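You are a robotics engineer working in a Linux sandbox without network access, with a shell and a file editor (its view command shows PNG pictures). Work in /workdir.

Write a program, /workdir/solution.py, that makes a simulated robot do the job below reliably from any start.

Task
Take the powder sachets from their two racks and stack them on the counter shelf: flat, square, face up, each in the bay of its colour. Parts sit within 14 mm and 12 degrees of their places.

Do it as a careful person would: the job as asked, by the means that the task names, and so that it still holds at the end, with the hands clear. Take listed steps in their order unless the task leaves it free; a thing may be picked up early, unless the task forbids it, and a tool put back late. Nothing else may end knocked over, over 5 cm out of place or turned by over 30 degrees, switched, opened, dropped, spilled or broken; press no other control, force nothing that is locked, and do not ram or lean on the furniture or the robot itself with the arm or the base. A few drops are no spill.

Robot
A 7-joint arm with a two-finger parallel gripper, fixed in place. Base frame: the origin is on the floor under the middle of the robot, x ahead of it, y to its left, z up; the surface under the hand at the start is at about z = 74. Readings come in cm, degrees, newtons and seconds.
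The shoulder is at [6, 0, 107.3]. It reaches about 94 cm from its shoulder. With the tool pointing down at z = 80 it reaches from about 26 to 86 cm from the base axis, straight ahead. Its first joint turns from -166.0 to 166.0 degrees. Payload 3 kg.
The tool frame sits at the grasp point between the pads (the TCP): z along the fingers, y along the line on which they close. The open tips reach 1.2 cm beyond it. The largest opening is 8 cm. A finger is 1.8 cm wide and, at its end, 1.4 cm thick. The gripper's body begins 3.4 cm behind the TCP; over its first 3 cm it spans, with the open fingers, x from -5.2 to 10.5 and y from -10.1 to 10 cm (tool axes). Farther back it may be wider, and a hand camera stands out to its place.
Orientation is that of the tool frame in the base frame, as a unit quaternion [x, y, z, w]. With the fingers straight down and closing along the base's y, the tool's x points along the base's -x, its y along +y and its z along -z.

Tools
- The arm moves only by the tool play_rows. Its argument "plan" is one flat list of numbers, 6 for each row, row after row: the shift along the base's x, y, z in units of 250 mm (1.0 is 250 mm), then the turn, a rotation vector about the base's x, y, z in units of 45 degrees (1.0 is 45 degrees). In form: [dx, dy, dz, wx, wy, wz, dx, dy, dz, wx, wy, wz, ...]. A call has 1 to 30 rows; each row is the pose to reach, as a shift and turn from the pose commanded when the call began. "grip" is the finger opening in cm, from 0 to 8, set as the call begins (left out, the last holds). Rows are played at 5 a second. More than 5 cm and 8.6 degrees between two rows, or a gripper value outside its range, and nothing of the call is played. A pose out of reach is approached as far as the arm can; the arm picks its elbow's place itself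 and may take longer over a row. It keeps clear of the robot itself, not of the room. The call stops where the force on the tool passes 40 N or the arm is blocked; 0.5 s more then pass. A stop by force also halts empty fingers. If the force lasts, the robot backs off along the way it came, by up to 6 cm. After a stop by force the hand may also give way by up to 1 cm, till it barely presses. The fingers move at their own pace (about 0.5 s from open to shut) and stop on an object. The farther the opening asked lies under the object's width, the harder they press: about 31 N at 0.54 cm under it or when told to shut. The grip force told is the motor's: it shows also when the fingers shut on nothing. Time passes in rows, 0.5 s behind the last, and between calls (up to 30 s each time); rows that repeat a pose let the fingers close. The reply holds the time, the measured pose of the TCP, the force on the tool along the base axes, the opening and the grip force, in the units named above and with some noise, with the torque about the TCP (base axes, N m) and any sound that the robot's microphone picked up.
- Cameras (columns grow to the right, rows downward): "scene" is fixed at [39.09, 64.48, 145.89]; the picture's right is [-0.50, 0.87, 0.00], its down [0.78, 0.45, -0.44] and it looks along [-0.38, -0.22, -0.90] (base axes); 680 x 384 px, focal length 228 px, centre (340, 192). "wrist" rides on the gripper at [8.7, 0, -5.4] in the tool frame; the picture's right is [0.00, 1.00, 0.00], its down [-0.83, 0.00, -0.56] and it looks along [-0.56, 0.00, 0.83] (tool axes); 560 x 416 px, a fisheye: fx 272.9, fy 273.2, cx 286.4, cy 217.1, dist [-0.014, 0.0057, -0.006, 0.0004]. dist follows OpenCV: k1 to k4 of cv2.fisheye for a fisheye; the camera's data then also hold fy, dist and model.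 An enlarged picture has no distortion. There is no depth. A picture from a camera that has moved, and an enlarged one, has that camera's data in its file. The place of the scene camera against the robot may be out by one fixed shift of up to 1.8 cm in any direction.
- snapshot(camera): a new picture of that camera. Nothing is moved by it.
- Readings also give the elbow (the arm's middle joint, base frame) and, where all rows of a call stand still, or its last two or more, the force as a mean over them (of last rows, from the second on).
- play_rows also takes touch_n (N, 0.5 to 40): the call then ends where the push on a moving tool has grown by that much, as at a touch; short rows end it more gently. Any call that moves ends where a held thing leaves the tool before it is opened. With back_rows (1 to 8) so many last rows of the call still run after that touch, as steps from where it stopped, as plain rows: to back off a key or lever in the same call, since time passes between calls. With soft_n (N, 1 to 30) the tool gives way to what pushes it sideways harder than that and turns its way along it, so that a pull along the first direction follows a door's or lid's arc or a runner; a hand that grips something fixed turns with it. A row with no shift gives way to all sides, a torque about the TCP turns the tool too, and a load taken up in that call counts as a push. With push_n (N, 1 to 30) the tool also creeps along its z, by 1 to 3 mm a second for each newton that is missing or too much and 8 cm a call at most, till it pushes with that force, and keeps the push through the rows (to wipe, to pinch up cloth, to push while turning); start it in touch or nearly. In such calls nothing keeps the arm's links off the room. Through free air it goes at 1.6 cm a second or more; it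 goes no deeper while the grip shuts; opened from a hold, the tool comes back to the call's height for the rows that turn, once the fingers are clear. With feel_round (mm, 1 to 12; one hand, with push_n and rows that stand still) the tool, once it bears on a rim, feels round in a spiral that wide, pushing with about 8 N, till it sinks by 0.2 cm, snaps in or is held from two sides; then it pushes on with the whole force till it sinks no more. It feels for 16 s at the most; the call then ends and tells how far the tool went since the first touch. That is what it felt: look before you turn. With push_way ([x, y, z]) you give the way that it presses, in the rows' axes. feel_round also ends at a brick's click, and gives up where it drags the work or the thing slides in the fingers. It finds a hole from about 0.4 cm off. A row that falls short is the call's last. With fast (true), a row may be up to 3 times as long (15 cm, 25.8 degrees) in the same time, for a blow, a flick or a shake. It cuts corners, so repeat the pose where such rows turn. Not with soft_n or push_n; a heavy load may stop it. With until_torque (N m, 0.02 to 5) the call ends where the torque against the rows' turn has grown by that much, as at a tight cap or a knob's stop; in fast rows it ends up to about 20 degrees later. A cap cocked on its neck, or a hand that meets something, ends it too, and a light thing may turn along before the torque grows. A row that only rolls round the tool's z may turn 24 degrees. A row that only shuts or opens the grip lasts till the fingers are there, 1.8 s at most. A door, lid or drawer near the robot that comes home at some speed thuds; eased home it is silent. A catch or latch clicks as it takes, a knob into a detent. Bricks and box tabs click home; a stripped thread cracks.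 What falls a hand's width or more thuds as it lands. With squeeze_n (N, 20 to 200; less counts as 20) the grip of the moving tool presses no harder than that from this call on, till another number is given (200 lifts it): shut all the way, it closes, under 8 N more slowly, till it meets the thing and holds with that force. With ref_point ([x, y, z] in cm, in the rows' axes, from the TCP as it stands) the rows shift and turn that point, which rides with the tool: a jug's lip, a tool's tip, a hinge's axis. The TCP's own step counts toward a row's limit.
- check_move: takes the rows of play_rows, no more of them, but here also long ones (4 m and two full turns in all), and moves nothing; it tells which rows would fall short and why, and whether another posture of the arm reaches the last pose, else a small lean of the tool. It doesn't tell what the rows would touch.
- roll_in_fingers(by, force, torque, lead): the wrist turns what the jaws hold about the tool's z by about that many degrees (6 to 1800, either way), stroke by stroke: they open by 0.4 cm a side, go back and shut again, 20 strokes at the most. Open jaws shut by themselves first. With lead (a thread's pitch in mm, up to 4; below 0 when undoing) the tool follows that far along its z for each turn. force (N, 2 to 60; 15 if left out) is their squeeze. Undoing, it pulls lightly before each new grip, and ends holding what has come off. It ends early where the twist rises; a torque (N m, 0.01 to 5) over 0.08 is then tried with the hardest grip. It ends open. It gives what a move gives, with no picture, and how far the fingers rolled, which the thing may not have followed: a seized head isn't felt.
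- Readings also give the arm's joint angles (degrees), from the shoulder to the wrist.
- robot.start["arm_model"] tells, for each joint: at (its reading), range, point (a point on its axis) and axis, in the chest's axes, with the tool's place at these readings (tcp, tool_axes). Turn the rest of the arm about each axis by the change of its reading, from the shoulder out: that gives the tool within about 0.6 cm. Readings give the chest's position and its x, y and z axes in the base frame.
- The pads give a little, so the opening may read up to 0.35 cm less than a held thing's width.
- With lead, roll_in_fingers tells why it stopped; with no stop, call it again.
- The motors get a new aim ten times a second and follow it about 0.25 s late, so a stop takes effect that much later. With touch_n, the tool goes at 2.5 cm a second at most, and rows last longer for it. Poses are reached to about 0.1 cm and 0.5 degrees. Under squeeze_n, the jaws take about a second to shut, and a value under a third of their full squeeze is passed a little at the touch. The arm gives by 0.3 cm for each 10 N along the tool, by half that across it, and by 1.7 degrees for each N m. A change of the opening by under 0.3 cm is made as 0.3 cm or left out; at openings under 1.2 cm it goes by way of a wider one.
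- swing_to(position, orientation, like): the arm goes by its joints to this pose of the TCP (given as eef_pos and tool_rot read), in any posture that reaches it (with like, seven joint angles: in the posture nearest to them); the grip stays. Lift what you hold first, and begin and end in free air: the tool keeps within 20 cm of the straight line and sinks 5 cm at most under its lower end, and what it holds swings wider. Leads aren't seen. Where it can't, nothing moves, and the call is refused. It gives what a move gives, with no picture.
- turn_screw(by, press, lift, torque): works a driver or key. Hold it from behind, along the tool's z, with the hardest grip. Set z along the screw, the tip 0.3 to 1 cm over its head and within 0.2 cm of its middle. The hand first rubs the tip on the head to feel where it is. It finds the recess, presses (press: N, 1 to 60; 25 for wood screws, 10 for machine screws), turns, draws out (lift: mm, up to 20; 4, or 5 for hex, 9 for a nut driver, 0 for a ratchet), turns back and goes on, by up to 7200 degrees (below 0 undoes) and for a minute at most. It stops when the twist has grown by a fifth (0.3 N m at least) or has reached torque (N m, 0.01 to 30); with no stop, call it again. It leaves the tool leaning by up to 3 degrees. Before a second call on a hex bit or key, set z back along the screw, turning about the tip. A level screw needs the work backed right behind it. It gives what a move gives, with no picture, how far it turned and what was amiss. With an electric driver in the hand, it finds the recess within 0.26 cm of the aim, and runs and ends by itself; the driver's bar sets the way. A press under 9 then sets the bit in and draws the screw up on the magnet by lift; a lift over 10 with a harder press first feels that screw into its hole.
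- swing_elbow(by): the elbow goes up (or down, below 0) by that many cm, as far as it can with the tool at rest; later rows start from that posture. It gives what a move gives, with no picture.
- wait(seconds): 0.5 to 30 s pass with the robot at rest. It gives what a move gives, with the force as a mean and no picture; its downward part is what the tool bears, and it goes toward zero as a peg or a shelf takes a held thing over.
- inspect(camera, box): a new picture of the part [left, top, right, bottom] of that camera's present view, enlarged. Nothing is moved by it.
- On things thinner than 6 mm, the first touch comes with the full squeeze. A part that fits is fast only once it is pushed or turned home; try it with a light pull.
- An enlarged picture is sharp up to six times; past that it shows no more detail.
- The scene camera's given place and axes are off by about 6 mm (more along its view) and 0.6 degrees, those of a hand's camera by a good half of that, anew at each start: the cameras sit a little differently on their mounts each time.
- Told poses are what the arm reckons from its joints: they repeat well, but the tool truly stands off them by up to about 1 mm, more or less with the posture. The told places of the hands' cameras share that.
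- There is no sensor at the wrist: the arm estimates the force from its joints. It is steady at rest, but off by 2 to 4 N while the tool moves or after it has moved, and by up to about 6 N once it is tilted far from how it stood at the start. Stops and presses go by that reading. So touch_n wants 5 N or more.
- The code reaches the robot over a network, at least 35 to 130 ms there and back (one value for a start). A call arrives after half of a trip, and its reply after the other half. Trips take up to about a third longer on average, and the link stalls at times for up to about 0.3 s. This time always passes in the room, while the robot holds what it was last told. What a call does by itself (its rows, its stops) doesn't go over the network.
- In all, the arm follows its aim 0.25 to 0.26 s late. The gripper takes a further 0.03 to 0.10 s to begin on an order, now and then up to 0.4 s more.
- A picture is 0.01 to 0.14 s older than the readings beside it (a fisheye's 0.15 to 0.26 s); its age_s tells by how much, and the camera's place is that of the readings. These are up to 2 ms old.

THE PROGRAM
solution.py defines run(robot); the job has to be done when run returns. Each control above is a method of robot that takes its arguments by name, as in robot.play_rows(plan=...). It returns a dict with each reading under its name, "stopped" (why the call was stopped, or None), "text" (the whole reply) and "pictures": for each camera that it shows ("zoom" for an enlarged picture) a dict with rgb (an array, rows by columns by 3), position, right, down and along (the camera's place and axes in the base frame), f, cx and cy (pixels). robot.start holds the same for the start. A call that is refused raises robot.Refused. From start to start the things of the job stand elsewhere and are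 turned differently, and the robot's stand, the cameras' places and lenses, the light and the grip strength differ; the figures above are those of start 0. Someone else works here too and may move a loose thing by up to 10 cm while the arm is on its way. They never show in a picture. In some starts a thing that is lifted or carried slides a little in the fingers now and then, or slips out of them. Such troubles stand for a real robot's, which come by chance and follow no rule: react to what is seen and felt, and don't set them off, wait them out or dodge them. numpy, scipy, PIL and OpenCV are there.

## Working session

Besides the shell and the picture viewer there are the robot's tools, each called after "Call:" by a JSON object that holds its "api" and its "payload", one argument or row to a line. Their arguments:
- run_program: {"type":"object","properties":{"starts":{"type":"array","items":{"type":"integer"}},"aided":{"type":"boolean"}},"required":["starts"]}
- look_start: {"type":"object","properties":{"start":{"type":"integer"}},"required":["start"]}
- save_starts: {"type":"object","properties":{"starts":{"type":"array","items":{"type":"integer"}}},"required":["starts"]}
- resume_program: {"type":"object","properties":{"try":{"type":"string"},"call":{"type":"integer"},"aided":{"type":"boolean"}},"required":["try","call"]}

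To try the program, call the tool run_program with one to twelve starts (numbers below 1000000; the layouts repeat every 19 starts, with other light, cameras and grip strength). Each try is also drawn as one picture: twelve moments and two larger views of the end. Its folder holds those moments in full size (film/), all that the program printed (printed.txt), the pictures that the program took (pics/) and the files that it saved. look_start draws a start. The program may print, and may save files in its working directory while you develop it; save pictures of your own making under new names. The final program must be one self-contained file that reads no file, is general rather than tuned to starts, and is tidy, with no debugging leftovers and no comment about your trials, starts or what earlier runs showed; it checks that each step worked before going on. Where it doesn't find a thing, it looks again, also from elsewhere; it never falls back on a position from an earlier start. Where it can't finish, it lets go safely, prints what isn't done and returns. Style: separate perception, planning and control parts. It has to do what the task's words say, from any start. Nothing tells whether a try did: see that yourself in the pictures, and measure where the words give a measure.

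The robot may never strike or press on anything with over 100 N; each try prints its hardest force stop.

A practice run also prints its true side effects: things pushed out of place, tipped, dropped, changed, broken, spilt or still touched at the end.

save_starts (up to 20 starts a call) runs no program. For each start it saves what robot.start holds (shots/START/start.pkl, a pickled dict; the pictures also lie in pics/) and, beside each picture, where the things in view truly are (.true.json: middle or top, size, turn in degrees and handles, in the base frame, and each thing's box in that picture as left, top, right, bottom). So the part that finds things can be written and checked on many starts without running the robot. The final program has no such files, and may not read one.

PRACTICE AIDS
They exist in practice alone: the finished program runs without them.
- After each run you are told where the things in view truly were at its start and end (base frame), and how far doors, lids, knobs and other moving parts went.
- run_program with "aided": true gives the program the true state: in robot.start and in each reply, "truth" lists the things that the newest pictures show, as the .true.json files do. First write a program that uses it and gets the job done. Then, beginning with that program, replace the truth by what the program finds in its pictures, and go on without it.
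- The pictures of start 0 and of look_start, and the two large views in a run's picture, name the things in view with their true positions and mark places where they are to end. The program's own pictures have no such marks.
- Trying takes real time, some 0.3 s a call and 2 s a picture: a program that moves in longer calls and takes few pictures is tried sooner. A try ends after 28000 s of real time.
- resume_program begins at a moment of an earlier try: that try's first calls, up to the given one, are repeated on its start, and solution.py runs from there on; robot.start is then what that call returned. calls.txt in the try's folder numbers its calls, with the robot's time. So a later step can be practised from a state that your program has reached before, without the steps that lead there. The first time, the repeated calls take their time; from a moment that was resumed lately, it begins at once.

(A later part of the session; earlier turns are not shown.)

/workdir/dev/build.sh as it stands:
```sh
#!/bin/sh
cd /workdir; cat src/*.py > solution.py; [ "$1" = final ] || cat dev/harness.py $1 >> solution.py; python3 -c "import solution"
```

```bash
cd /workdir && cat dev/harness.py dev/sum.sh dev/acc.py && dev/build.sh && tail -5 solution.py
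```

```text
# ---- development harness ----
import pickle, time, traceback
np.set_printoptions(precision=2, suppress=True, linewidth=200)
def LOG(*a):
    with open('out.txt', 'a') as f: print(*[round(float(x), 3) if isinstance(x, (float, np.floating)) else x for x in a], file=f)
class Spy:
    KNOWN = ('time','eef_pos','tool_rot','force','torque','finger_gap','grip_force','joint angles','elbow','chest position','chest axes',"joints allow a turn about the tool's z of", 'mean force')
    def __init__(s, r):
        s.r = r; s.start = r.start; s.Refused = r.Refused; s.n = 0; s.last = r.start; s.pics = []; s.seen = []; s.job = None
        s.truth(r.start)
    def truth(s, o):
        for t in o.get('truth', []):
            c = np.array(t['centre']); key = np.r_[c, t.get('tilt', 0) / 10]
            if s.n and s.last['grip_force'] > 8 and 'sachet' in t['name'] and c[2] > 88:
                LOG('      H', s.job.arm.tool.to_local(c), t.get('tilt'), round(t['foot_top_z'][1] - t['foot_top_z'][0], 1))
            elif all(np.abs(key - k).max() > 0.35 for k in s.seen):
                s.seen.append(key)
                if s.n > 12 and (abs(c[2] - 79.3) > .15 or 'sachet' not in t['name']): LOG('      T', t['name'][-12:], t['centre'], t['yaw'], t.get('tilt'), t.get('foot_top_z'))
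    def __getattr__(s, name):
        def call(**kw):
            try: o = getattr(s.r, name)(**kw)
            except s.r.Refused as e:
                LOG('   !! REFUSED', name, e); raise
            s.n += 1
            if 'eef_pos' in o:
                s.last = o
                ex = [l[:110] for l in o['text'].split('\n') if l.split(':')[0] not in s.KNOWN and l != o['stopped']]
                if len(kw.get('plan', [])) != 6 or ex or o['stopped']:
                    LOG(f'   #{s.n}', name[:5], o['time'], o['eef_pos'], 'F', o['force'], 'g', o['finger_gap'], o['grip_force'], 'q', [round(x) for x in o['joint angles']], (o['stopped'] or '')[:70], *ex)
            else:
                p = {k: dict(v, rgb=cv2.imencode('.png', np.asarray(v['rgb'], np.uint8))[1]) for k, v in o['pictures'].items()}
                j = s.job
                rec = dict(n=s.n, pictures=p, truth=o.get('truth'), state={k: s.last[k] for k in ('eef_pos', 'tool_rot', 'finger_gap', 'time')}, mount=j.arm.mount,
                           shelf=j.shelf and dict(vars(j.shelf)), racks=[dict(pose=r.pose, slots=[x and (x.colour, x.facing) for x in r.slots]) for r in j.survey.racks])
                with open('log.pkl', 'ab') as f: pickle.dump(rec, f)
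                LOG(f'   #{s.n} pic')
                s.truth(o)
            return o
        return call
def spy_on(name, say, owner=None):
    f = getattr(owner, name) if owner else globals()[name]
    def g(*a, **k):
        r = f(*a, **k); w = say(r, *a)
        if w: LOG(name, *w)
        return r
    setattr(owner, name, g) if owner else globals().__setitem__(name, g)
spy_on('best_fit', lambda r, v, t, *a: (t, r[0], r[1], r[1] - t.pose))
spy_on('calibrate', lambda r, v, t: (t.pose, *r, len(v)))
spy_on('held_offset', lambda r, v: (r,))
spy_on('match_band', lambda r, v, s, b, l: (b, s.counts[b], l, *r))
spy_on('judge_slots', lambda r, R: (''.join('-' if not x else '?' if x is UNREAD else x.colour[0].upper() if x.facing < 0 else x.colour[0] for x in r), len(R)))
spy_on('posture', lambda r, k, g: ('!! NONE', g.origin) if r is None else (), Kinematics)
_Setback = Setback
class Setback(_Setback):
    def __init__(s, m):
        super().__init__(m); LOG('!! SETBACK', m)
_Job, _run = Job, run
class Job(_Job):
    def __init__(s, robot):
        super().__init__(robot); robot.job = s
    def transfer(s, rack, slot, bay):
        LOG('== transfer', rack, slot, bay, s.shelf.counts, 'drawn', rack.drawn); return super().transfer(rack, slot, bay)
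    def tip_over(s, laying):
        LOG('stood', s.arm.tool.origin[2] - laying.standing().origin[2]); return super().tip_over(laying)
def run(robot):
    t = time.process_time(); spy = Spy(robot)
    _run(spy)
    LOG('cpu', time.process_time() - t)
#!/bin/sh
cd /workdir; python3 dev/acc.py $1 $2
for d in runs/$1_start*; do echo "$d: $(grep judge_slots $d/out.txt | awk '{printf "%s(%s) ", $2, $3}') maxdrawn $(grep '== transfer' $d/out.txt | awk '{if($NF>m)m=$NF}END{print m+0}') stood $(grep '^stood' $d/out.txt | awk 'NR==1{a=$2;b=$2}{if($2<a)a=$2;if($2>b)b=$2}END{print a,b}') offs $(grep held_offset $d/out.txt | grep -v ' 0.0$' | tr '\n' ' ') $(tail -1 $d/out.txt)"; grep '!!' $d/out.txt | cut -c1-120 | sort | uniq -c; grep 'left the tool' $d/out.txt | cut -c1-50; done
exec(open('/workdir/dev/lib.py').read())
import os
verbose='-v' in sys.argv
for d in sorted(glob.glob(f'/workdir/runs/{sys.argv[1]}_start*'),key=lambda d:int(d.split('start')[1])):
    D=load(d+'/log.pkl')
    T=[t for r in D.values() for t in (r['truth'] or []) if 'shelf' in t['name']]
    if not T:
        p=np.median([r['shelf']['pose'] for r in D.values() if r['shelf']],0); T=[dict(centre=p[:2],yaw=p[2]-90)]
    F=Frame.on_table([*T[-1]['centre'][:2],T[-1]['yaw']+90]); first={}; last={}; held=None; hd={}
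    for r in D.values():
        s=r['state']; tool=Frame(np.array(s['eef_pos']),Rotation.from_quat(s['tool_rot']).as_matrix())
        for t in r['truth'] or []:
            if 'sachet' not in t['name'] or 'rack' in t['name']: continue
            c=F.to_local(t['centre'])
            if c[2]>88: held=tool.to_local(t['centre'])*[tool.axes[:,0]@F.axes[:,0],1,1]
            elif abs(c[0])<9 and abs(c[1])<18:
                bay=int(round(1-c[1]/12)); k=(bay,int(round((c[2]-75.5)/1.45)))
                v=(c[0],c[1]-Shelf.bay_y(bay),wrap(t['yaw']-T[-1]['yaw']),t.get('tilt'))
                if k not in first: first[k]=v; hd[k]=held
                last[k]=v
    w=max(last,key=lambda k:np.hypot(*last[k][:2]))
    print(os.path.basename(d),'n',len(last),'worst %.2f'%np.hypot(*last[w][:2]),w,'yaw %.0f'%max(abs(v[2]) for v in last.values()),'tilt',max(abs(v[3]) for v in last.values()))
    if verbose:
        for b in range(3): print('   ',' | '.join('%d: %+.1f,%+.1f>%+.1f,%+.1f'%(k[1],*first[k][:2],*last[k][:2]) for k in sorted(last) if k[0]==b))
        LOG('stood', s.arm.tool.origin[2] - laying.standing().origin[2]); return super().tip_over(laying)
def run(robot):
    t = time.process_time(); spy = Spy(robot)
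    _run(spy)
    LOG('cpu', time.process_time() - t)
```

Call:
{"api": "run_program", "payload": {
  "starts": [9,11,0,12,14,16],
  "aided": true
}}

```text
start 9: the program ran to its end; ended at 694 s after 431 calls; force stops 0; side effects: none; picture: runs/015_start9/film.png
truly, at the start (base frame, cm): washing powder sachet middle [10.5, 63.5, 79.3], turned 0.0 degrees; washing powder sachet middle [12.8, 66.1, 79.3], turned 0.0 degrees; washing powder sachet middle [15.1, 68.8, 79.3], turned 0.0 degrees; washing powder sachet middle [17.4, 71.4, 79.3], turned 0.0 degrees; washing powder sachet middle [19.7, 74.1, 79.3], turned 0.0 degrees; washing powder sachet middle [21.9, 76.7, 79.3], turned 0.0 degrees; washing powder sachet middle [24.2, 79.4, 79.3], turned 0.0 degrees; washing powder sachet middle [26.5, 82.0, 79.3], turned 0.0 degrees; washing powder sachet middle [28.8, 84.7, 79.3], turned 0.0 degrees; washing powder sachet middle [58.5, 19.9, 79.3], turned -45.0 degrees; washing powder sachet middle [61.4, 21.9, 79.3], turned -45.0 degrees; washing powder sachet middle [64.3, 23.8, 79.3], turned -45.0 degrees; washing powder sachet middle [67.2, 25.8, 79.3], turned -45.0 degrees; washing powder sachet middle [70.1, 27.7, 79.3], turned -45.0 degrees; washing powder sachet middle [73.1, 29.7, 79.3], turned -45.0 degrees; washing powder sachet middle [76.0, 31.7, 79.3], turned -45.0 degrees
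truly, at the end (base frame, cm): washing powder sachet middle [10.6, 63.5, 79.3], turned 50.0 degrees; washing powder sachet middle [45.0, 49.5, 78.4], turned -46.0 degrees; washing powder sachet middle [53.2, 40.9, 78.4], turned -45.0 degrees; washing powder sachet middle [19.8, 74.2, 79.3], turned 49.0 degrees; washing powder sachet middle [53.3, 41.2, 77.0], turned -45.0 degrees; washing powder sachet middle [39.0, 55.7, 79.6], turned -175.0 degrees; washing powder sachet middle [53.0, 41.0, 75.5], turned -45.0 degrees; washing powder sachet middle [44.4, 49.5, 75.5], turned -45.0 degrees; washing powder sachet middle [53.4, 40.9, 82.7], turned -45.0 degrees; washing powder sachet middle [61.8, 22.0, 79.3], turned -155.0 degrees; washing powder sachet middle [44.5, 49.6, 82.8], turned -45.0 degrees; washing powder sachet middle [67.5, 25.9, 79.3], turned -156.0 degrees; washing powder sachet middle [53.4, 41.2, 81.3], turned -45.0 degrees; washing powder sachet middle [43.9, 50.7, 81.3], turned -46.0 degrees; washing powder sachet middle [45.5, 50.1, 79.9], turned -45.0 degrees; washing powder sachet middle [82.0, 35.7, 79.3], turned -156.0 degrees
Not done: the orange sachet from slot 7 of the left rack: the top sachet does not lie flat and face up
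Not done: the orange stack: the top sachet does not lie flat and face up
Not done: 2 sachets are left in the left rack
Not done: 3 sachets are left in the right rack

start 11: the program ran to its end; ended at 782 s after 473 calls; force stops 0; side effects: none; picture: runs/015_start11/film.png
truly, at the start (base frame, cm): washing powder sachet middle [25.4, 47.2, 79.3], turned -45.0 degrees; washing powder sachet middle [28.2, 49.3, 79.3], turned -45.0 degrees; washing powder sachet middle [31.0, 51.4, 79.3], turned -45.0 degrees; washing powder sachet middle [33.9, 53.4, 79.3], turned -45.0 degrees; washing powder sachet middle [36.7, 55.5, 79.3], turned -45.0 degrees; washing powder sachet middle [39.5, 57.6, 79.3], turned -45.0 degrees; washing powder sachet middle [42.3, 59.6, 79.3], turned -45.0 degrees; washing powder sachet middle [45.2, 61.7, 79.3], turned -45.0 degrees; washing powder sachet middle [48.0, 63.7, 79.3], turned -45.0 degrees; washing powder sachet middle [71.0, -7.3, 79.3], turned -45.0 degrees; washing powder sachet middle [73.0, -4.4, 79.3], turned -45.0 degrees; washing powder sachet middle [74.9, -1.4, 79.3], turned -45.0 degrees; washing powder sachet middle [76.8, 1.5, 79.3], turned -45.0 degrees; washing powder sachet middle [78.7, 4.4, 79.3], turned -45.0 degrees; washing powder sachet middle [80.6, 7.3, 79.3], turned -45.0 degrees; washing powder sachet middle [82.5, 10.3, 79.3], turned -45.0 degrees
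truly, at the end (base frame, cm): washing powder sachet middle [47.0, 33.2, 78.4], turned -44.0 degrees; washing powder sachet middle [55.4, 24.6, 78.4], turned -45.0 degrees; washing powder sachet middle [63.5, 15.8, 78.4], turned -45.0 degrees; washing powder sachet middle [54.9, 24.2, 76.9], turned -45.0 degrees; washing powder sachet middle [46.5, 32.7, 76.9], turned -45.0 degrees; washing powder sachet middle [63.7, 16.0, 77.0], turned -45.0 degrees; washing powder sachet middle [47.0, 33.3, 75.5], turned -45.0 degrees; washing powder sachet middle [63.6, 16.4, 75.5], turned -45.0 degrees; washing powder sachet middle [55.0, 24.8, 75.5], turned -45.0 degrees; washing powder sachet middle [64.0, 16.4, 82.7], turned -45.0 degrees; washing powder sachet middle [46.8, 33.3, 82.7], turned -45.0 degrees; washing powder sachet middle [55.3, 24.6, 82.7], turned -44.0 degrees; washing powder sachet middle [46.9, 33.3, 81.3], turned -45.0 degrees; washing powder sachet middle [63.8, 16.1, 81.3], turned -45.0 degrees; washing powder sachet middle [55.4, 25.0, 81.3], turned -45.0 degrees; washing powder sachet middle [64.2, 16.6, 79.8], turned -45.0 degrees
Done: 18 sachets are stacked.

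start 0: the program ran to its end; ended at 801 s after 488 calls; force stops 0; side effects: none; picture: runs/015_start0/film.png
truly, at the start (base frame, cm): washing powder sachet middle [22.4, 51.4, 79.3], turned 135.0 degrees; washing powder sachet middle [24.9, 53.8, 79.3], turned 135.0 degrees; washing powder sachet middle [27.4, 56.3, 79.3], turned 135.0 degrees; washing powder sachet middle [30.0, 58.7, 79.3], turned 135.0 degrees; washing powder sachet middle [32.5, 61.1, 79.3], turned 135.0 degrees; washing powder sachet middle [35.0, 63.6, 79.3], turned 135.0 degrees; washing powder sachet middle [37.5, 66.0, 79.3], turned 135.0 degrees; washing powder sachet middle [40.0, 68.4, 79.3], turned 135.0 degrees; washing powder sachet middle [42.5, 70.9, 79.3], turned 135.0 degrees; washing powder sachet middle [62.6, 5.5, 79.3], turned 0.0 degrees; washing powder sachet middle [65.3, 7.8, 79.3], turned 0.0 degrees; washing powder sachet middle [67.9, 10.1, 79.3], turned 0.0 degrees; washing powder sachet middle [70.6, 12.4, 79.3], turned 0.0 degrees; washing powder sachet middle [73.2, 14.7, 79.3], turned 0.0 degrees; washing powder sachet middle [75.9, 16.9, 79.3], turned 0.0 degrees; washing powder sachet middle [78.5, 19.2, 79.3], turned 0.0 degrees
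truly, at the end (base frame, cm): washing powder sachet middle [39.9, 40.2, 78.4], turned -45.0 degrees; washing powder sachet middle [57.1, 23.4, 78.4], turned -46.0 degrees; washing powder sachet middle [48.1, 31.8, 76.9], turned -44.0 degrees; washing powder sachet middle [39.5, 40.0, 77.0], turned -45.0 degrees; washing powder sachet middle [56.6, 23.4, 75.5], turned -45.0 degrees; washing powder sachet middle [57.0, 23.2, 82.7], turned -45.0 degrees; washing powder sachet middle [39.8, 40.0, 82.7], turned -45.0 degrees; washing powder sachet middle [48.5, 31.7, 82.7], turned -45.0 degrees; washing powder sachet middle [40.0, 40.5, 81.3], turned -45.0 degrees; washing powder sachet middle [56.8, 23.6, 81.3], turned -45.0 degrees; washing powder sachet middle [48.3, 31.7, 81.3], turned -45.0 degrees; washing powder sachet middle [57.5, 23.9, 79.8], turned -45.0 degrees; washing powder sachet middle [47.8, 32.5, 79.8], turned -46.0 degrees; washing powder sachet middle [40.5, 40.8, 79.8], turned -45.0 degrees; counter shelf middle [47.9, 32.3, 79.5], turned -45.0 degrees; slotted sachet rack middle [73.5, 14.9, 76.7], turned -49.0 degrees
Done: 18 sachets are stacked.

start 12: the program ran to its end; ended at 772 s after 465 calls; force stops 0; side effects: none; picture: runs/015_start12/film.png
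truly, at the start (base frame, cm): washing powder sachet middle [33.6, 45.4, 79.3], turned 0.0 degrees; washing powder sachet middle [37.0, 44.6, 79.3], turned 0.0 degrees; washing powder sachet middle [40.4, 43.8, 79.3], turned 0.0 degrees; washing powder sachet middle [43.9, 43.1, 79.3], turned 0.0 degrees; washing powder sachet middle [47.3, 42.3, 79.3], turned 0.0 degrees; washing powder sachet middle [50.7, 41.5, 79.3], turned 0.0 degrees; washing powder sachet middle [54.1, 40.7, 79.3], turned 0.0 degrees; washing powder sachet middle [57.5, 39.9, 79.3], turned 0.0 degrees; washing powder sachet middle [60.9, 39.1, 79.3], turned 0.0 degrees; washing powder sachet middle [33.8, -23.3, 79.3], turned -90.0 degrees; washing powder sachet middle [37.3, -23.4, 79.3], turned -90.0 degrees; washing powder sachet middle [40.8, -23.5, 79.3], turned -90.0 degrees; washing powder sachet middle [44.3, -23.7, 79.3], turned -90.0 degrees; washing powder sachet middle [47.8, -23.8, 79.3], turned -90.0 degrees; washing powder sachet middle [51.3, -23.9, 79.3], turned -90.0 degrees; washing powder sachet middle [54.8, -24.0, 79.3], turned -90.0 degrees
truly, at the end (base frame, cm): washing powder sachet middle [46.8, 20.1, 78.4], turned -89.0 degrees; washing powder sachet middle [46.8, 8.2, 78.4], turned -89.0 degrees; washing powder sachet middle [46.8, -3.8, 78.4], turned -89.0 degrees; washing powder sachet middle [46.9, 8.3, 77.0], turned -90.0 degrees; washing powder sachet middle [46.6, 20.3, 77.0], turned -90.0 degrees; washing powder sachet middle [46.5, -3.7, 77.0], turned -90.0 degrees; washing powder sachet middle [46.9, 20.4, 75.5], turned -90.0 degrees; washing powder sachet middle [46.8, -3.6, 82.7], turned -90.0 degrees; washing powder sachet middle [47.1, 20.1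, 81.3], turned -90.0 degrees; washing powder sachet middle [46.9, 8.3, 82.7], turned -90.0 degrees; washing powder sachet middle [28.6, 8.4, 74.7], turned 26.0 degrees; washing powder sachet middle [46.9, -3.7, 81.3], turned -90.0 degrees; washing powder sachet middle [47.3, 8.2, 81.3], turned -90.0 degrees; washing powder sachet middle [47.5, -3.7, 79.8], turned -90.0 degrees; washing powder sachet middle [47.5, 8.4, 79.8], turned -90.0 degrees; washing powder sachet middle [47.5, 20.3, 79.9], turned -90.0 degrees
Not done: the orange sachet from slot 4 of the right rack: it fell on the way to the shelf

start 14: the program ran to its end; ended at 770 s after 460 calls; force stops 0; side effects: none; picture: runs/015_start14/film.png
truly, at the start (base frame, cm): washing powder sachet middle [11.2, 54.0, 79.3], turned 0.0 degrees; washing powder sachet middle [14.0, 56.1, 79.3], turned 0.0 degrees; washing powder sachet middle [16.7, 58.3, 79.3], turned 0.0 degrees; washing powder sachet middle [19.4, 60.5, 79.3], turned 0.0 degrees; washing powder sachet middle [22.2, 62.7, 79.3], turned 0.0 degrees; washing powder sachet middle [24.9, 64.8, 79.3], turned 0.0 degrees; washing powder sachet middle [27.7, 67.0, 79.3], turned 0.0 degrees; washing powder sachet middle [30.4, 69.2, 79.3], turned 0.0 degrees; washing powder sachet middle [33.2, 71.4, 79.3], turned 0.0 degrees; washing powder sachet middle [57.2, 5.4, 79.3], turned -45.0 degrees; washing powder sachet middle [60.1, 7.2, 79.3], turned -45.0 degrees; washing powder sachet middle [63.1, 9.1, 79.3], turned -45.0 degrees; washing powder sachet middle [66.1, 11.0, 79.3], turned -45.0 degrees; washing powder sachet middle [69.0, 12.9, 79.3], turned -45.0 degrees; washing powder sachet middle [72.0,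 14.7, 79.3], turned -45.0 degrees; washing powder sachet middle [74.9, 16.6, 79.3], turned -45.0 degrees
truly, at the end (base frame, cm): washing powder sachet middle [36.4, 43.7, 78.4], turned -45.0 degrees; washing powder sachet middle [44.8, 35.2, 78.4], turned -44.0 degrees; washing powder sachet middle [52.9, 27.0, 78.4], turned -46.0 degrees; washing powder sachet middle [44.6, 35.1, 77.0], turned -45.0 degrees; washing powder sachet middle [36.0, 43.5, 77.0], turned -45.0 degrees; washing powder sachet middle [52.1, 27.8, 75.5], turned -45.0 degrees; washing powder sachet middle [44.6, 35.2, 75.5], turned -45.0 degrees; washing powder sachet middle [53.3, 26.6, 82.7], turned -45.0 degrees; washing powder sachet middle [36.3, 43.9, 82.7], turned -45.0 degrees; washing powder sachet middle [44.7, 34.9, 82.7], turned -44.0 degrees; washing powder sachet middle [36.1, 43.5, 81.3], turned -44.0 degrees; washing powder sachet middle [52.8, 26.6, 81.3], turned -45.0 degrees; washing powder sachet middle [44.6, 35.2, 81.3], turned -45.0 degrees; washing powder sachet middle [53.6, 27.2, 79.8], turned -46.0 degrees; washing powder sachet middle [45.4, 35.9, 79.8], turned -45.0 degrees; washing powder sachet middle [36.8, 44.5, 79.8], turned -45.0 degrees
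Done: 18 sachets are stacked.

start 16: the program ran to its end; ended at 791 s after 465 calls; force stops 0; side effects: none; picture: runs/015_start16/film.png
truly, at the start (base frame, cm): washing powder sachet middle [15.2, 48.8, 79.3], turned -45.0 degrees; washing powder sachet middle [17.4, 51.5, 79.3], turned -45.0 degrees; washing powder sachet middle [19.6, 54.3, 79.3], turned -45.0 degrees; washing powder sachet middle [21.8, 57.0, 79.3], turned -45.0 degrees; washing powder sachet middle [23.9, 59.8, 79.3], turned -45.0 degrees; washing powder sachet middle [26.1, 62.5, 79.3], turned -45.0 degrees; washing powder sachet middle [28.3, 65.2, 79.3], turned -45.0 degrees; washing powder sachet middle [30.5, 68.0, 79.3], turned -45.0 degrees; washing powder sachet middle [32.7, 70.7, 79.3], turned -45.0 degrees; washing powder sachet middle [56.4, 4.9, 79.3], turned 0.0 degrees; washing powder sachet middle [58.8, 7.4, 79.3], turned 0.0 degrees; washing powder sachet middle [61.3, 9.9, 79.3], turned 0.0 degrees; washing powder sachet middle [63.7, 12.4, 79.3], turned 0.0 degrees; washing powder sachet middle [66.2, 14.9, 79.3], turned 0.0 degrees; washing powder sachet middle [68.6, 17.5, 79.3], turned 0.0 degrees; washing powder sachet middle [71.1, 20.0, 79.3], turned 0.0 degrees
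truly, at the end (base frame, cm): washing powder sachet middle [36.3, 43.6, 78.4], turned -44.0 degrees; washing powder sachet middle [45.0, 35.4, 78.4], turned -45.0 degrees; washing powder sachet middle [53.0, 26.5, 78.4], turned -45.0 degrees; washing powder sachet middle [44.7, 35.4, 77.0], turned -45.0 degrees; washing powder sachet middle [36.0, 43.6, 75.5], turned -45.0 degrees; washing powder sachet middle [53.3, 26.9, 82.7], turned -45.0 degrees; washing powder sachet middle [36.4, 43.8, 82.8], turned -45.0 degrees; washing powder sachet middle [44.6, 35.0, 82.7], turned -45.0 degrees; washing powder sachet middle [36.0, 44.6, 81.3], turned -46.0 degrees; washing powder sachet middle [53.2, 26.8, 81.3], turned -45.0 degrees; washing powder sachet middle [44.4, 35.1, 81.3], turned -45.0 degrees; washing powder sachet middle [53.3, 26.8, 79.9], turned -45.0 degrees; washing powder sachet middle [45.5, 35.9, 79.8], turned -45.0 degrees; washing powder sachet middle [36.7, 44.1, 79.9], turned -45.0 degrees; counter shelf middle [44.4, 35.8, 79.5], turned -45.0 degrees; slotted sachet rack middle [66.2, 14.9, 76.7], turned -44.0 degrees
Done: 18 sachets are stacked.
```

```bash
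cd /workdir && dev/sum.sh 015
```

```text
015_start0 n 16 worst 1.04 (1, 0) yaw 1 tilt 0
015_start9 n 12 worst 4.08 (0, 3) yaw 130 tilt 90
015_start11 n 16 worst 0.84 (1, 1) yaw 1 tilt 0
015_start12 n 15 worst 1.11 (2, 3) yaw 1 tilt 0
015_start14 n 16 worst 0.89 (2, 0) yaw 1 tilt 0
015_start16 n 16 worst 0.85 (2, 1) yaw 1 tilt 0
runs/015_start0: ?pGPOgOGP(3) ?pGPOgOGP(4) OpGPOgOGP(5) gOPoGPGpO(3)  maxdrawn 3.185 stood -0.02 0.581 offs  cpu 26.716
   #210 play_ 344.1 [49.37, 30.85, 85.49] F [2.6, 
runs/015_start11: ?pGPOgOGP(3) OpGPOgOGP(4) gOPoGPGpO(3)  maxdrawn 4.535 stood -0.05 0.581 offs  cpu 25.305
runs/015_start12: OpGPOgO?P(3) OpGPOgOGP(4) gOPoGPGpO(3)  maxdrawn 0 stood -0.06 0.841 offs held_offset -0.55  cpu 24.113
      1 !! SETBACK it fell on the way to the shelf
      1 !! SETBACK it slipped out of the fingers
      1 !! SETBACK the hand did not get to the shelf
   #135 swing 222.9 [55.23, 7.36, 99.64] F [0.4, 0
   #391 play_ 665.5 [47.89, -23.75, 88.44] F [0.2,
runs/015_start14: ??GPOgOGP(3) OpGPOgOGP(4) gOPoGPGpO(3)  maxdrawn 0 stood 0.0 2.091 offs  cpu 25.369
runs/015_start16: OpGPOgOGP(3) gOPoGPGpO(3)  maxdrawn 0 stood -0.08 0.571 offs held_offset -1.9  cpu 24.885
runs/015_start9: ?pGPO?OGP(3) OpGPOgOGP(4) gO?oGPGpO(3) gO?oGPGpO(4) gOPoGPGpO(5)  maxdrawn 10.302 stood 0.0 0.561 offs  cpu 26.963
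      2 !! SETBACK the top sachet does not lie flat and face up
   #68 play_ 97.4 [37.33, 57.11, 93.95] F [-0.1, 1
```

```bash
cd /workdir && grep -n -B14 -A22 '#68 play' runs/015_start9/out.txt | cut -c1-260
```

```text
58-   #55 swing 78.5 [17.63, 71.56, 96.02] F [0.1, 0.7, 1.4] g 2.27 0.0 q [81, 38, 0, 80, 0, 62, -58] 
59-   #57 pic
60-best_fit the left rack 0.676 [13.38 66.34 48.91] [ 0.33  0.16 -0.36]
61-   #58 play_ 80.5 [17.99, 71.58, 90.12] F [-1.5, 1.4, 1.8] g 2.27 0.0 q [80, 42, 0, 82, 0, 56, -58] 
62-   #59 play_ 83.8 [17.95, 71.57, 83.26] F [-1.4, 0.6, 0.8] g 2.27 0.0 q [80, 48, 1, 82, -1, 50, -58] 
63-   #60 play_ 85.8 [18.0, 71.57, 82.07] F [1.0, 0.7, 2.2] g 1.65 0.0 q [80, 49, 1, 82, -1, 49, -58] 
64-   #61 play_ 87.4 [18.0, 71.58, 82.09] F [0.4, 1.2, 0.9] g 1.25 21.6 q [81, 49, 0, 82, 0, 49, -58] 
65-   #63 pic
66-   #64 play_ 91.2 [18.04, 71.67, 99.45] F [-0.1, 0.6, -2.3] g 1.25 21.9 q [79, 36, 1, 78, -1, 66, -58] 
67-   #65 swing 94.4 [40.48, 63.0, 99.55] F [0.2, 1.7, -2.0] g 1.25 22.0 q [59, 34, 3, 80, -2, 65, -162] 
68-   #67 pic
69-      H [-0.27  0.03  3.04] 90 9.7
70-best_fit the shelf 0.922 [44.44 49.92 45.03] [ 0.01 -0.01 -0.  ]
71-held_offset 0.0
72:   #68 play_ 97.4 [37.33, 57.11, 93.95] F [-0.1, 1.1, 3.0] g 0.0 17.4 q [65, 29, 0, 97, -17, 61, -151] stopped in row 7: the held thing left the tool; the commanded pose is  heard: thud
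73-   #69 play_ 98.3 [37.35, 57.05, 99.47] F [-0.9, 2.7, 0.3] g 0.0 17.4 q [64, 25, 1, 95, -17, 67, -153] 
74-   #71 pic
75-      T owder sachet [39.0, 55.7, 79.6] -130.0 90 [74.8, 84.4]
76-best_fit the shelf 0.972 [44.44 49.96 45.02] [ 0.    0.04 -0.01]
77-match_band 0 1 74.8 0.043 [-1.23 -3.33 12.  ]
78-match_band 0 1 77.7 0.037 [ 0.51 -2.96 13.5 ]
79-   #72 swing 104.4 [35.92, 58.42, 101.49] F [-0.2, 0.2, -0.5] g 0.0 17.4 q [65, 22, -2, 97, 1, 61, 17] 
80-   #74 pic
81-best_fit the shelf 0.906 [44.43 49.98 45.04] [-0.01  0.02  0.01]
82-match_band 0 1 74.8 0.043 [-0.77 -3.31 15.  ]
83-match_band 0 1 77.7 0.214 [ 3.05  0.56 -4.5 ]
84-   #75 swing 110.7 [36.0, 58.42, 101.47] F [-0.3, 0.7, 0.4] g 0.0 17.5 q [60, 22, 4, 98, -2, 61, -161] 
85-   #77 pic
86-best_fit the shelf 0.956 [44.45 49.98 45.03] [ 0.02 -0.   -0.  ]
87-match_band 0 1 74.8 0.042 [-1.17 -3.26 13.5 ]
88-match_band 0 1 77.7 0.037 [ 0.41 -2.99 13.5 ]
89-   #78 swing 119.0 [41.63, 52.75, 101.99] F [-0.6, 1.6, 1.9] g 0.0 17.5 q [57, 18, -2, 103, 0, 60, 101] 
90-   #80 pic
91-best_fit the shelf 0.876 [44.39 49.96 45.  ] [-0.05 -0.02 -0.03]
92-match_band 0 1 74.8 0.214 [ 3.13  1.08 -6.  ]
93-match_band 0 1 77.7 0.232 [ 2.5 -1.2  0. ]
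94-   #81 swing 125.5 [47.3, 47.08, 101.99] F [0.9, 0.4, 1.3] g 0.0 17.3 q [48, 16, 1, 105, 0, 59, -86] 
```

```bash
cd /workdir && grep -n -B12 -A12 '#135 swing' runs/015_start12/out.txt | cut -c1-300; echo; grep -n -B8 -A12 '#210 play' runs/015_start0/out.txt | cut -c1-260
```

```text
146-match_band 0 4 79.15 0.771 [ 0.92 -0.58  1.5 ]
147-match_band 0 4 82.05 0.638 [ 0.62 -0.78  1.5 ]
148-== transfer the right rack 3 0 [4, 0, 0] drawn 0.0
149-   #125 swing 205.2 [44.37, -23.48, 95.96] F [-0.8, -0.5, 0.7] g 4.16 0.0 q [-30, -7, -2, 145, 0, 42, 61] 
150-   #127 pic
151-best_fit the right rack 0.663 [ 47.86 -23.48  -2.17] [-0.05  0.08  0.19]
152-   #128 play_ 207.5 [44.42, -23.34, 90.12] F [0.6, -1.2, 0.2] g 2.26 0.1 q [-29, 1, -2, 147, -1, 32, 61] 
153-   #129 play_ 210.9 [44.3, -23.33, 83.31] F [0.5, 1.2, 0.3] g 2.26 0.1 q [-29, 11, -2, 147, 1, 21, 60] 
154-   #130 play_ 213.1 [44.39, -23.39, 82.1] F [1.1, 0.2, 0.3] g 1.66 0.1 q [-30, 14, -2, 147, 2, 20, 59] 
155-   #131 play_ 214.7 [44.38, -23.38, 82.1] F [0.7, -0.8, 1.2] g 1.25 25.8 q [-29, 14, -2, 146, 1, 20, 60] 
156-   #133 pic
157-   #134 play_ 218.7 [44.37, -23.35, 99.48] F [-0.2, 0.3, 0.1] g 1.25 25.6 q [-28, -11, -3, 143, -1, 48, 61] 
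158:   #135 swing 222.9 [55.23, 7.36, 99.64] F [0.4, 0.1, -0.7] g 0.0 20.4 q [2, -3, 6, 134, 0, 49, -93] the held thing left the tool; the commanded pose is now the measured o stopped: the held thing left the tool; the commanded pose is now the measured one
159-!! SETBACK the hand did not get to the shelf
160-   #136 swing 225.2 [53.27, 21.08, 99.51] F [0.5, 0.3, -1.2] g 0.0 20.2 q [11, 0, 13, 130, 0, 50, -156] 
161-   #138 pic
162-      T owder sachet [28.6, 8.4, 74.7] 26.0 0 [74.0, 75.4]
163-best_fit the shelf 0.902 [46.71  9.1  -0.19] [-0.03  0.02 -0.03]
164-!! SETBACK it fell on the way to the shelf
165-   #139 play_ 227.9 [53.28, 21.06, 99.52] F [0.5, 0.3, -1.1] g 2.29 0.0 q [11, 0, 13, 130, 0, 50, -156] 
166-== transfer the right rack 1 0 [4, 0, 0] drawn 0.0
167-   #140 swing 233.7 [37.34, -23.11, 96.03] F [0.3, -0.7, -0.1] g 2.29 0.1 q [-38, -17, 2, 156, 1, 42, 55] 
168-   #142 pic
169-best_fit the right rack 0.683 [ 47.82 -23.6   -2.24] [-0.04 -0.12 -0.07]
170-   #143 play_ 235.8 [37.33, -23.16, 90.1] F [-1.2, 0.2, 1.5] g 2.29 0.0 q [-38, -8, 2, 158, 0, 30, 55] 

238-   #204 pic
239-   #205 play_ 333.2 [41.86, 70.23, 99.48] F [1.5, -2.6, -2.3] g 1.24 31.4 q [62, 56, 3, 43, -2, 81, -71] 
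240-   #206 swing 336.7 [52.72, 36.89, 99.46] F [1.5, -1.4, -0.5] g 1.24 31.0 q [35, 13, 4, 114, -1, 54, -186] 
241-   #208 pic
242-      H [-0.23  0.04  2.87] 89 9.6
243-best_fit the shelf 0.747 [48.06 32.23 45.24] [-0.06 -0.04 -0.08]
244-held_offset 0.0
245-   #209 play_ 339.7 [49.37, 30.97, 94.06] F [2.2, -1.1, 0.2] g 1.24 31.5 q [37, 8, 2, 130, -24, 43, -169] 
246:   #210 play_ 344.1 [49.37, 30.85, 85.49] F [2.6, -0.4, -1.6] g 0.0 22.1 q [40, 18, -2, 131, -29, 32, -162] stopped in row 18: the held thing left the tool; the commanded pose is
247-   #211 play_ 345.7 [49.34, 30.84, 99.49] F [2.0, -0.8, -0.7] g 0.0 22.0 q [38, 2, 2, 129, -21, 49, -172] 
248-   #213 pic
249-      T owder sachet [47.3, 32.5, 75.5] -45.0 0 [74.8, 76.2]
250-best_fit the shelf 0.81 [48.04 32.25 45.22] [-0.02  0.02 -0.01]
251-match_band 1 1 74.8 0.843 [-0.2  0.6  0. ]
252-match_band 1 1 77.7 0.48 [1.5 0.2 0. ]
253-== transfer the left rack 3 1 [6, 1, 0] drawn 1.33
254-   #214 swing 350.3 [29.44, 57.97, 95.98] F [2.0, -1.7, -0.9] g 0.0 21.6 q [66, 20, 3, 109, -1, 51, -66] 
255-   #216 pic
256-best_fit the left rack 0.8 [31.88 60.45 44.57] [-0.    0.02  0.08]
257-   #217 play_ 352.3 [29.36, 58.02, 90.13] F [1.1, -2.1, -0.9] g 2.31 0.0 q [65, 25, 3, 110, -2, 45, -65] 
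258-   #218 play_ 355.7 [29.36, 58.0, 83.27] F [2.2, -1.8, 0.0] g 2.31 0.1 q [66, 32, 2, 110, -2, 37, -65] 
```

View /workdir/runs/015_start12/film.png

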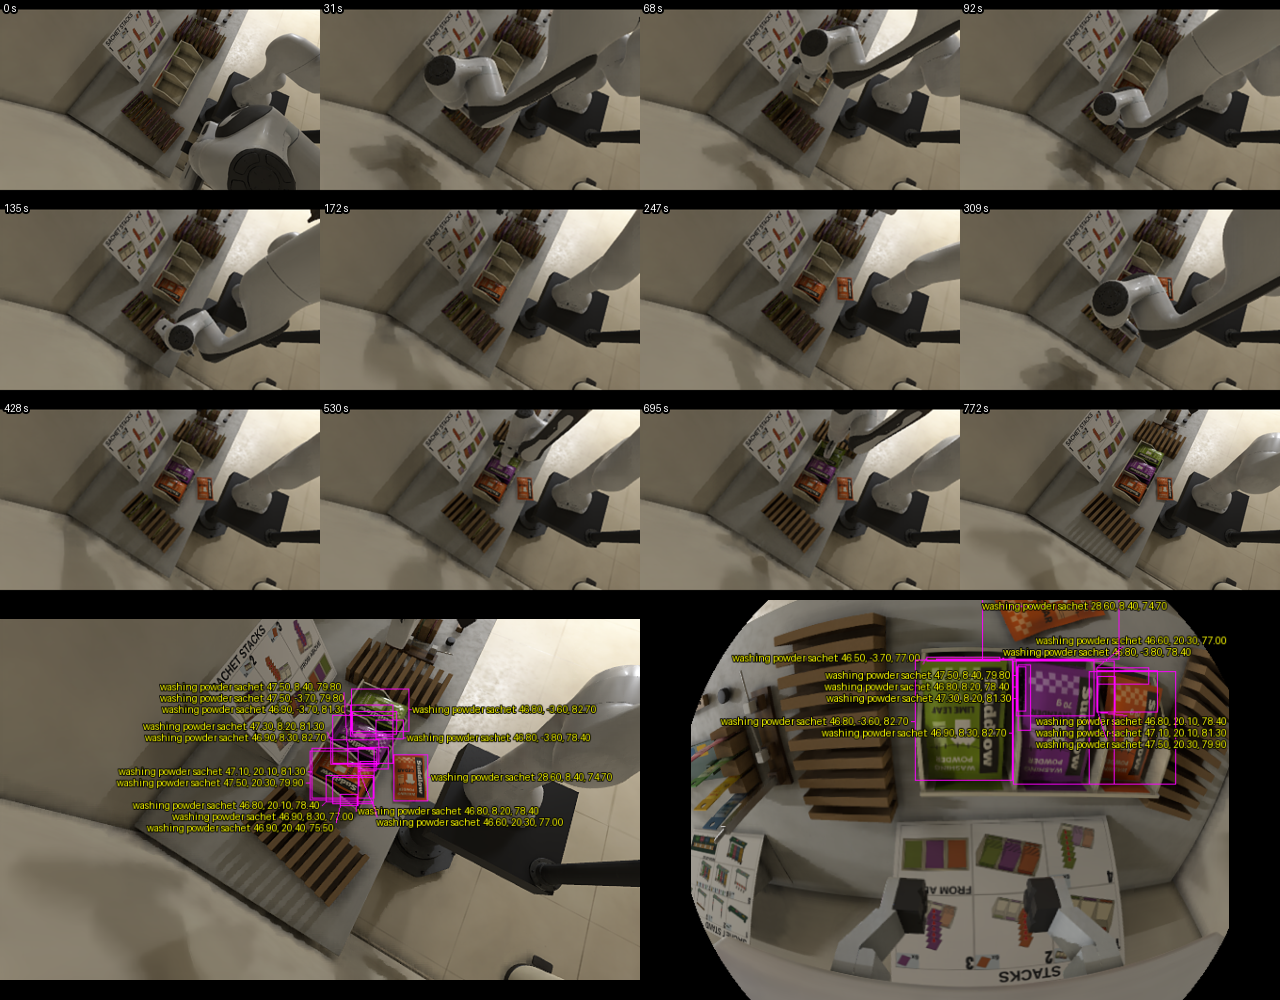

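```bash
cd /workdir && for d in runs/009* runs/01[0-5]*; do echo "$d transfers $(grep -c '== transfer' $d/out.txt) lost: $(grep 'left the tool' $d/out.txt | awk '{printf "%s %s z=%s; ", $1,$2,$6}') slides $(grep '      H' $d/out.txt | tr -d '[]' | awk '{printf "%s,%s/%s ", $2,$4,$6}' | cut -c1-260)"; done
```

```text
runs/009_start0 transfers 0 lost: #43 play_ z=88.2];  slides -0.24,3.68/9.6 -0.24,3.69/9.7 -0.22,3.66/9.6 -0.28,3.72/9.8 -0.19,3.69/9.6 -0.23,4.03/9.7 -0.,3.61/9.6 0.03,3.68/9.6 -0.05,4.26/9.7 -0.05,3.72/9.6 0.,3.78/9.7 -0.16,3.7/9.7 -0.19,3.7/9.6 -0.25,3.68/9.6 -0.19,3.68/9.7 -0.04,3.68/9.6 -0.05,3.7/9.8 0.09,3.69/9.6 
runs/009_start1 transfers 0 lost:  slides -0.05,3.69/9.6 -0.09,3.74/9.7 0.02,3.61/9.6 -0.08,3.63/9.7 -0.1,3.69/9.7 -0.12,3.6/9.7 -0.03,3.76/9.7 -0.11,3.78/9.7 -0.06,3.74/9.6 -0.11,3.73/9.7 -0.11,3.63/9.6 -0.14,3.6/9.7 -0.08,3.65/9.7 -0.1,3.62/9.6 -0.03,3.77/9.6 -0.07,3.69/9.7 -0.13,3.71/9.7 -0.19,3.78
runs/009_start2 transfers 0 lost: #259 play_ z=89.15]; #327 play_ z=87.68]; #376 play_ z=90.42];  slides -0.25,3.69/9.6 -0.03,3.7/9.8 -0.18,3.72/9.6 0.07,3.75/9.7 -0.1,3.78/9.6 0.12,3.7/9.7 -0.13,3.62/9.7 -0.1,3.71/9.7 -0.2,3.79/9.6 -0.23,3.79/9.6 -0.3,3.73/9.6 -0.11,3.67/9.7 -0.26,3.63/9.7 -0.03,3.71/9.7 -0.11,3.69/9.6 -0.12,3.71/9.6 -0.16,3.63/9.6 -0.11,3.75/9.
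runs/009_start3 transfers 0 lost:  slides -0.14,3.63/9.7 0.01,3.66/9.7 0.03,3.65/9.6 0.07,3.72/9.6 0.,3.69/9.6 -0.04,3.68/9.6 -0.1,3.69/9.6 -0.17,3.72/9.6 -0.17,3.78/9.7 -0.21,3.72/9.6 -0.17,3.65/9.6 -0.07,3.59/9.7 0.02,3.68/9.6 -0.04,3.71/9.7 -0.05,3.69/9.6 0.03,3.66/9.7 -0.12,3.74/9.6 -0.2,3.8/9.7 -
runs/009_start5 transfers 0 lost: #93 play_ z=90.26]; #285 play_ z=89.32];  slides -0.17,3.68/9.6 -0.18,3.7/9.6 -0.07,3.67/9.6 -0.04,3.7/9.7 -0.05,3.73/9.6 -0.05,3.71/9.6 -0.28,3.75/9.6 -0.28,3.79/9.7 -0.19,3.7/9.6 -0.14,3.95/9.6 -0.07,3.58/9.6 -0.06,3.58/9.6 -0.09,3.68/9.7 -0.17,3.61/9.7 0.06,3.75/9.6 0.14,3.76/9.6 -0.02,3.62/9.7 -0.06,3.68
runs/009_start7 transfers 0 lost: #172 play_ z=91.05];  slides 0.15,3.67/9.6 0.18,3.69/9.8 0.22,3.81/9.7 0.17,3.78/9.6 0.15,3.76/9.6 0.09,3.77/9.6 -0.35,3.61/9.6 -0.27,3.62/9.6 -0.22,3.8/9.6 -0.22,3.83/9.7 0.07,3.57/9.6 0.18,3.63/9.8 0.05,3.71/9.6 0.06,3.71/9.6 0.12,3.65/9.6 0.09,3.68/9.6 -0.21,3.63/9.6 -0.19,3.59/9.7 -0.
runs/010_start2 transfers 0 lost:  slides -0.14,3.58/9.6 -0.17,3.61/9.6 -0.07,3.74/9.6 -0.24,3.66/9.6 -0.29,3.62/9.7 
runs/011_start11 transfers 15 lost: #322 play_ z=88.46];  slides -0.08,3.72/9.7 -0.12,3.72/9.7 -0.11,3.71/9.6 -0.15,4.19/9.7 -0.12,4.15/9.7 -0.16,4.19/9.8 -0.12,4.14/9.8 -0.23,4.16/9.8 -0.18,4.44/9.8 -0.09,4.39/9.7 -0.1,4.09/9.7 -0.16,3.66/9.6 -0.03,4.2/9.8 -0.13,3.81/9.7 -0.17,3.69/9.6 -0.12,3.7/9.8 -0.15,3.66/9.7 -0.15,3.
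runs/011_start4 transfers 16 lost:  slides -0.08,3.65/9.7 -0.09,3.67/9.8 -0.07,3.73/9.6 -0.2,3.68/9.7 -0.21,3.61/9.7 0.07,3.71/9.7 0.12,3.7/9.7 0.,3.72/9.7 -0.12,3.62/9.7 -0.1,3.57/9.8 -0.06,3.78/9.7 0.01,3.61/9.7 0.04,3.75/9.8 -0.15,3.67/9.7 -0.13,3.69/9.7 -0.15,3.73/9.7 -0.17,3.71/9.7 -0.1,3.65/9.7 -
runs/011_start6 transfers 11 lost:  slides -0.29,3.71/9.7 -0.19,3.77/9.6 -0.23,3.7/9.6 -0.37,3.66/9.7 -0.2,3.65/9.6 -0.17,3.65/9.7 -0.13,3.71/9.6 -0.17,3.69/9.6 -0.19,3.71/9.7 -0.15,3.65/9.6 -0.15,3.68/9.6 -0.12,3.68/9.6 -0.26,3.62/9.7 -0.22,3.82/9.7 -0.08,3.79/9.7 -0.14,3.67/9.7 -0.14,3.73/9.8 -0.14,3
runs/012_start6 transfers 6 lost:  slides -0.09,3.65/9.6 -0.06,3.68/9.7 -0.13,3.6/9.6 -0.28,3.72/9.6 -0.25,3.73/9.6 -0.23,3.77/9.7 
runs/013_start10 transfers 18 lost:  slides -0.16,3.71/9.7 -0.1,3.6/9.6 -0.12,3.68/9.6 -0.08,3.77/9.7 -0.08,3.69/9.6 -0.27,3.57/9.7 -0.09,3.81/9.7 -0.15,3.63/9.6 -0.06,3.71/9.7 0.03,3.66/9.7 0.,3.69/9.7 -0.17,3.6/9.7 -0.24,3.61/9.7 -0.1,3.72/9.8 -0.06,3.6/9.8 -0.09,3.58/9.7 0.06,3.68/9.7 
runs/013_start11 transfers 18 lost: #390 play_ z=90.25];  slides -0.07,3.67/9.7 -0.08,4.09/9.6 -0.12,3.66/9.7 -0.13,3.7/9.6 -0.15,3.72/9.6 -0.07,4.07/9.6 -0.09,3.67/9.6 -0.04,4.43/9.6 -0.07,3.67/9.6 -0.19,3.69/9.7 -0.18,3.78/9.7 -0.16,3.76/9.7 -0.15,3.74/9.6 -0.1,3.71/9.6 -0.11,5.37/9.9 -0.02,3.6/9.7 
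runs/013_start4 transfers 18 lost:  slides -0.08,3.66/9.7 0.01,3.74/9.6 -0.02,3.76/9.6 -0.24,3.7/9.6 -0.12,3.61/9.6 -0.18,3.66/9.7 -0.01,3.6/9.7 0.08,3.74/9.7 -0.22,3.69/9.7 -0.26,3.67/9.7 0.07,3.56/9.7 0.09,3.66/9.7 0.07,3.71/9.7 -0.12,3.66/9.6 -0.23,3.72/9.7 -0.17,3.7/9.8 
runs/013_start6 transfers 18 lost:  slides -0.2,3.67/9.7 -0.24,3.76/9.7 -0.27,3.77/9.7 -0.05,3.58/9.7 -0.08,3.7/9.6 -0.22,3.7/9.6 -0.23,3.82/9.7 -0.19,3.65/9.6 -0.07,3.68/9.7 -0.02,3.7/9.7 -0.25,3.65/9.6 -0.1,3.68/9.7 -0.15,3.71/9.7 0.15,3.68/9.7 -0.02,3.58/9.7 -0.04,3.67/9.6 
runs/013_start8 transfers 18 lost:  slides -0.12,3.63/9.7 -0.06,3.65/9.6 0.03,3.76/9.7 -0.29,3.69/9.7 -0.29,3.82/9.6 -0.05,3.64/9.7 -0.05,3.67/9.6 0.01,3.7/9.6 -0.15,3.65/9.6 -0.17,3.59/9.7 -0.08,3.57/9.6 -0.,3.61/9.7 0.1,3.64/9.7 -0.06,3.71/9.7 -0.09,3.79/9.7 -0.13,3.76/9.7 
runs/013_start9 transfers 13 lost: #158 swing z=99.77];  slides -0.23,3.6/9.6 -0.17,3.75/9.7 -0.09,3.7/9.7 -0.08,3.77/9.6 -0.12,3.67/9.7 -0.21,3.64/9.6 -0.33,3.68/9.6 -0.01,3.76/9.6 0.03,3.71/9.6 -0.19,3.7/9.6 -0.12,3.7/9.8 -0.22,3.57/9.8 -0.18,3.62/9.8 -0.15,3.65/9.9 -0.21,3.63/9.8 -0.21,3.61/9.8 -0.16,3.62/9.7 -0.12,3.6/
runs/014_start8 transfers 6 lost:  slides -0.11,2.83/9.7 -0.11,2.85/9.6 0.07,2.82/9.6 -0.26,2.87/9.7 -0.2,2.86/9.7 
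runs/015_start0 transfers 18 lost: #210 play_ z=85.49];  slides -0.19,2.8/9.6 -0.23,2.81/9.6 -0.21,3.44/9.7 0.08,2.77/9.7 0.07,2.82/9.6 -0.23,2.87/9.6 -0.19,2.81/9.6 -0.3,2.81/9.7 0.14,2.82/9.7 0.02,2.79/9.7 -0.16,2.82/9.6 -0.17,3.39/9.8 -0.26,2.77/9.6 0.11,2.8/9.7 0.13,2.82/9.6 0.14,2.82/9.7 
runs/015_start11 transfers 18 lost:  slides -0.13,2.79/9.6 -0.1,2.83/9.6 -0.11,2.87/9.7 -0.17,2.74/9.6 -0.15,2.88/9.7 -0.13,2.77/9.6 -0.2,2.84/9.6 -0.,3.45/9.7 -0.19,2.76/9.6 -0.09,2.8/9.7 -0.06,2.79/9.6 -0.09,2.89/9.6 -0.06,2.78/9.6 -0.14,2.78/9.6 -0.02,2.8/9.7 0.02,2.78/9.6 
runs/015_start12 transfers 18 lost: #135 swing z=99.64]; #391 play_ z=88.44];  slides 0.12,2.86/9.8 0.08,2.84/9.6 0.08,4.09/9.7 -0.14,2.78/9.6 0.09,2.8/9.6 0.04,2.92/9.7 0.15,2.78/9.6 -0.28,2.82/9.7 -0.2,2.76/9.7 0.07,2.8/9.7 0.04,3.17/9.7 0.09,2.9/9.6 -0.17,2.8/9.6 -0.11,2.77/9.6 -0.23,2.86/9.7 
runs/015_start14 transfers 18 lost:  slides -0.2,2.79/9.7 -0.12,2.76/9.7 -0.07,3.29/9.6 0.07,2.77/9.7 0.02,2.88/9.6 -0.15,2.84/9.7 -0.1,3.2/9.7 -0.21,2.84/9.7 0.04,3.11/9.6 -0.03,2.88/9.7 -0.14,3.18/9.8 -0.11,5.55/9.7 -0.11,3.26/9.6 -0.07,2.79/9.7 0.05,2.85/9.6 0.01,2.71/9.7 
runs/015_start16 transfers 18 lost:  slides -0.29,2.87/9.7 -0.2,2.91/9.7 -0.28,2.77/9.6 -0.01,2.86/9.7 -0.04,2.79/9.7 -0.27,2.86/9.7 -0.24,2.86/9.7 -0.18,2.82/9.6 0.16,2.82/9.6 0.02,2.74/9.7 -0.3,2.81/9.7 -0.16,2.77/9.7 -0.33,2.74/9.6 0.2,2.86/9.6 0.06,2.78/9.7 -0.01,2.81/9.7 
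runs/015_start9 transfers 13 lost: #68 play_ z=93.95];  slides -0.27,3.04/9.7 -0.36,2.7/9.7 -0.14,2.76/9.7 -0.14,2.81/9.7 -0.08,2.82/9.6 -0.02,2.79/9.6 -0.13,2.78/9.6 -0.2,2.87/9.6 -0.15,2.87/9.7 -0.04,2.84/9.6 -0.06,3.38/9.6 0.,3.4/9.6 
```

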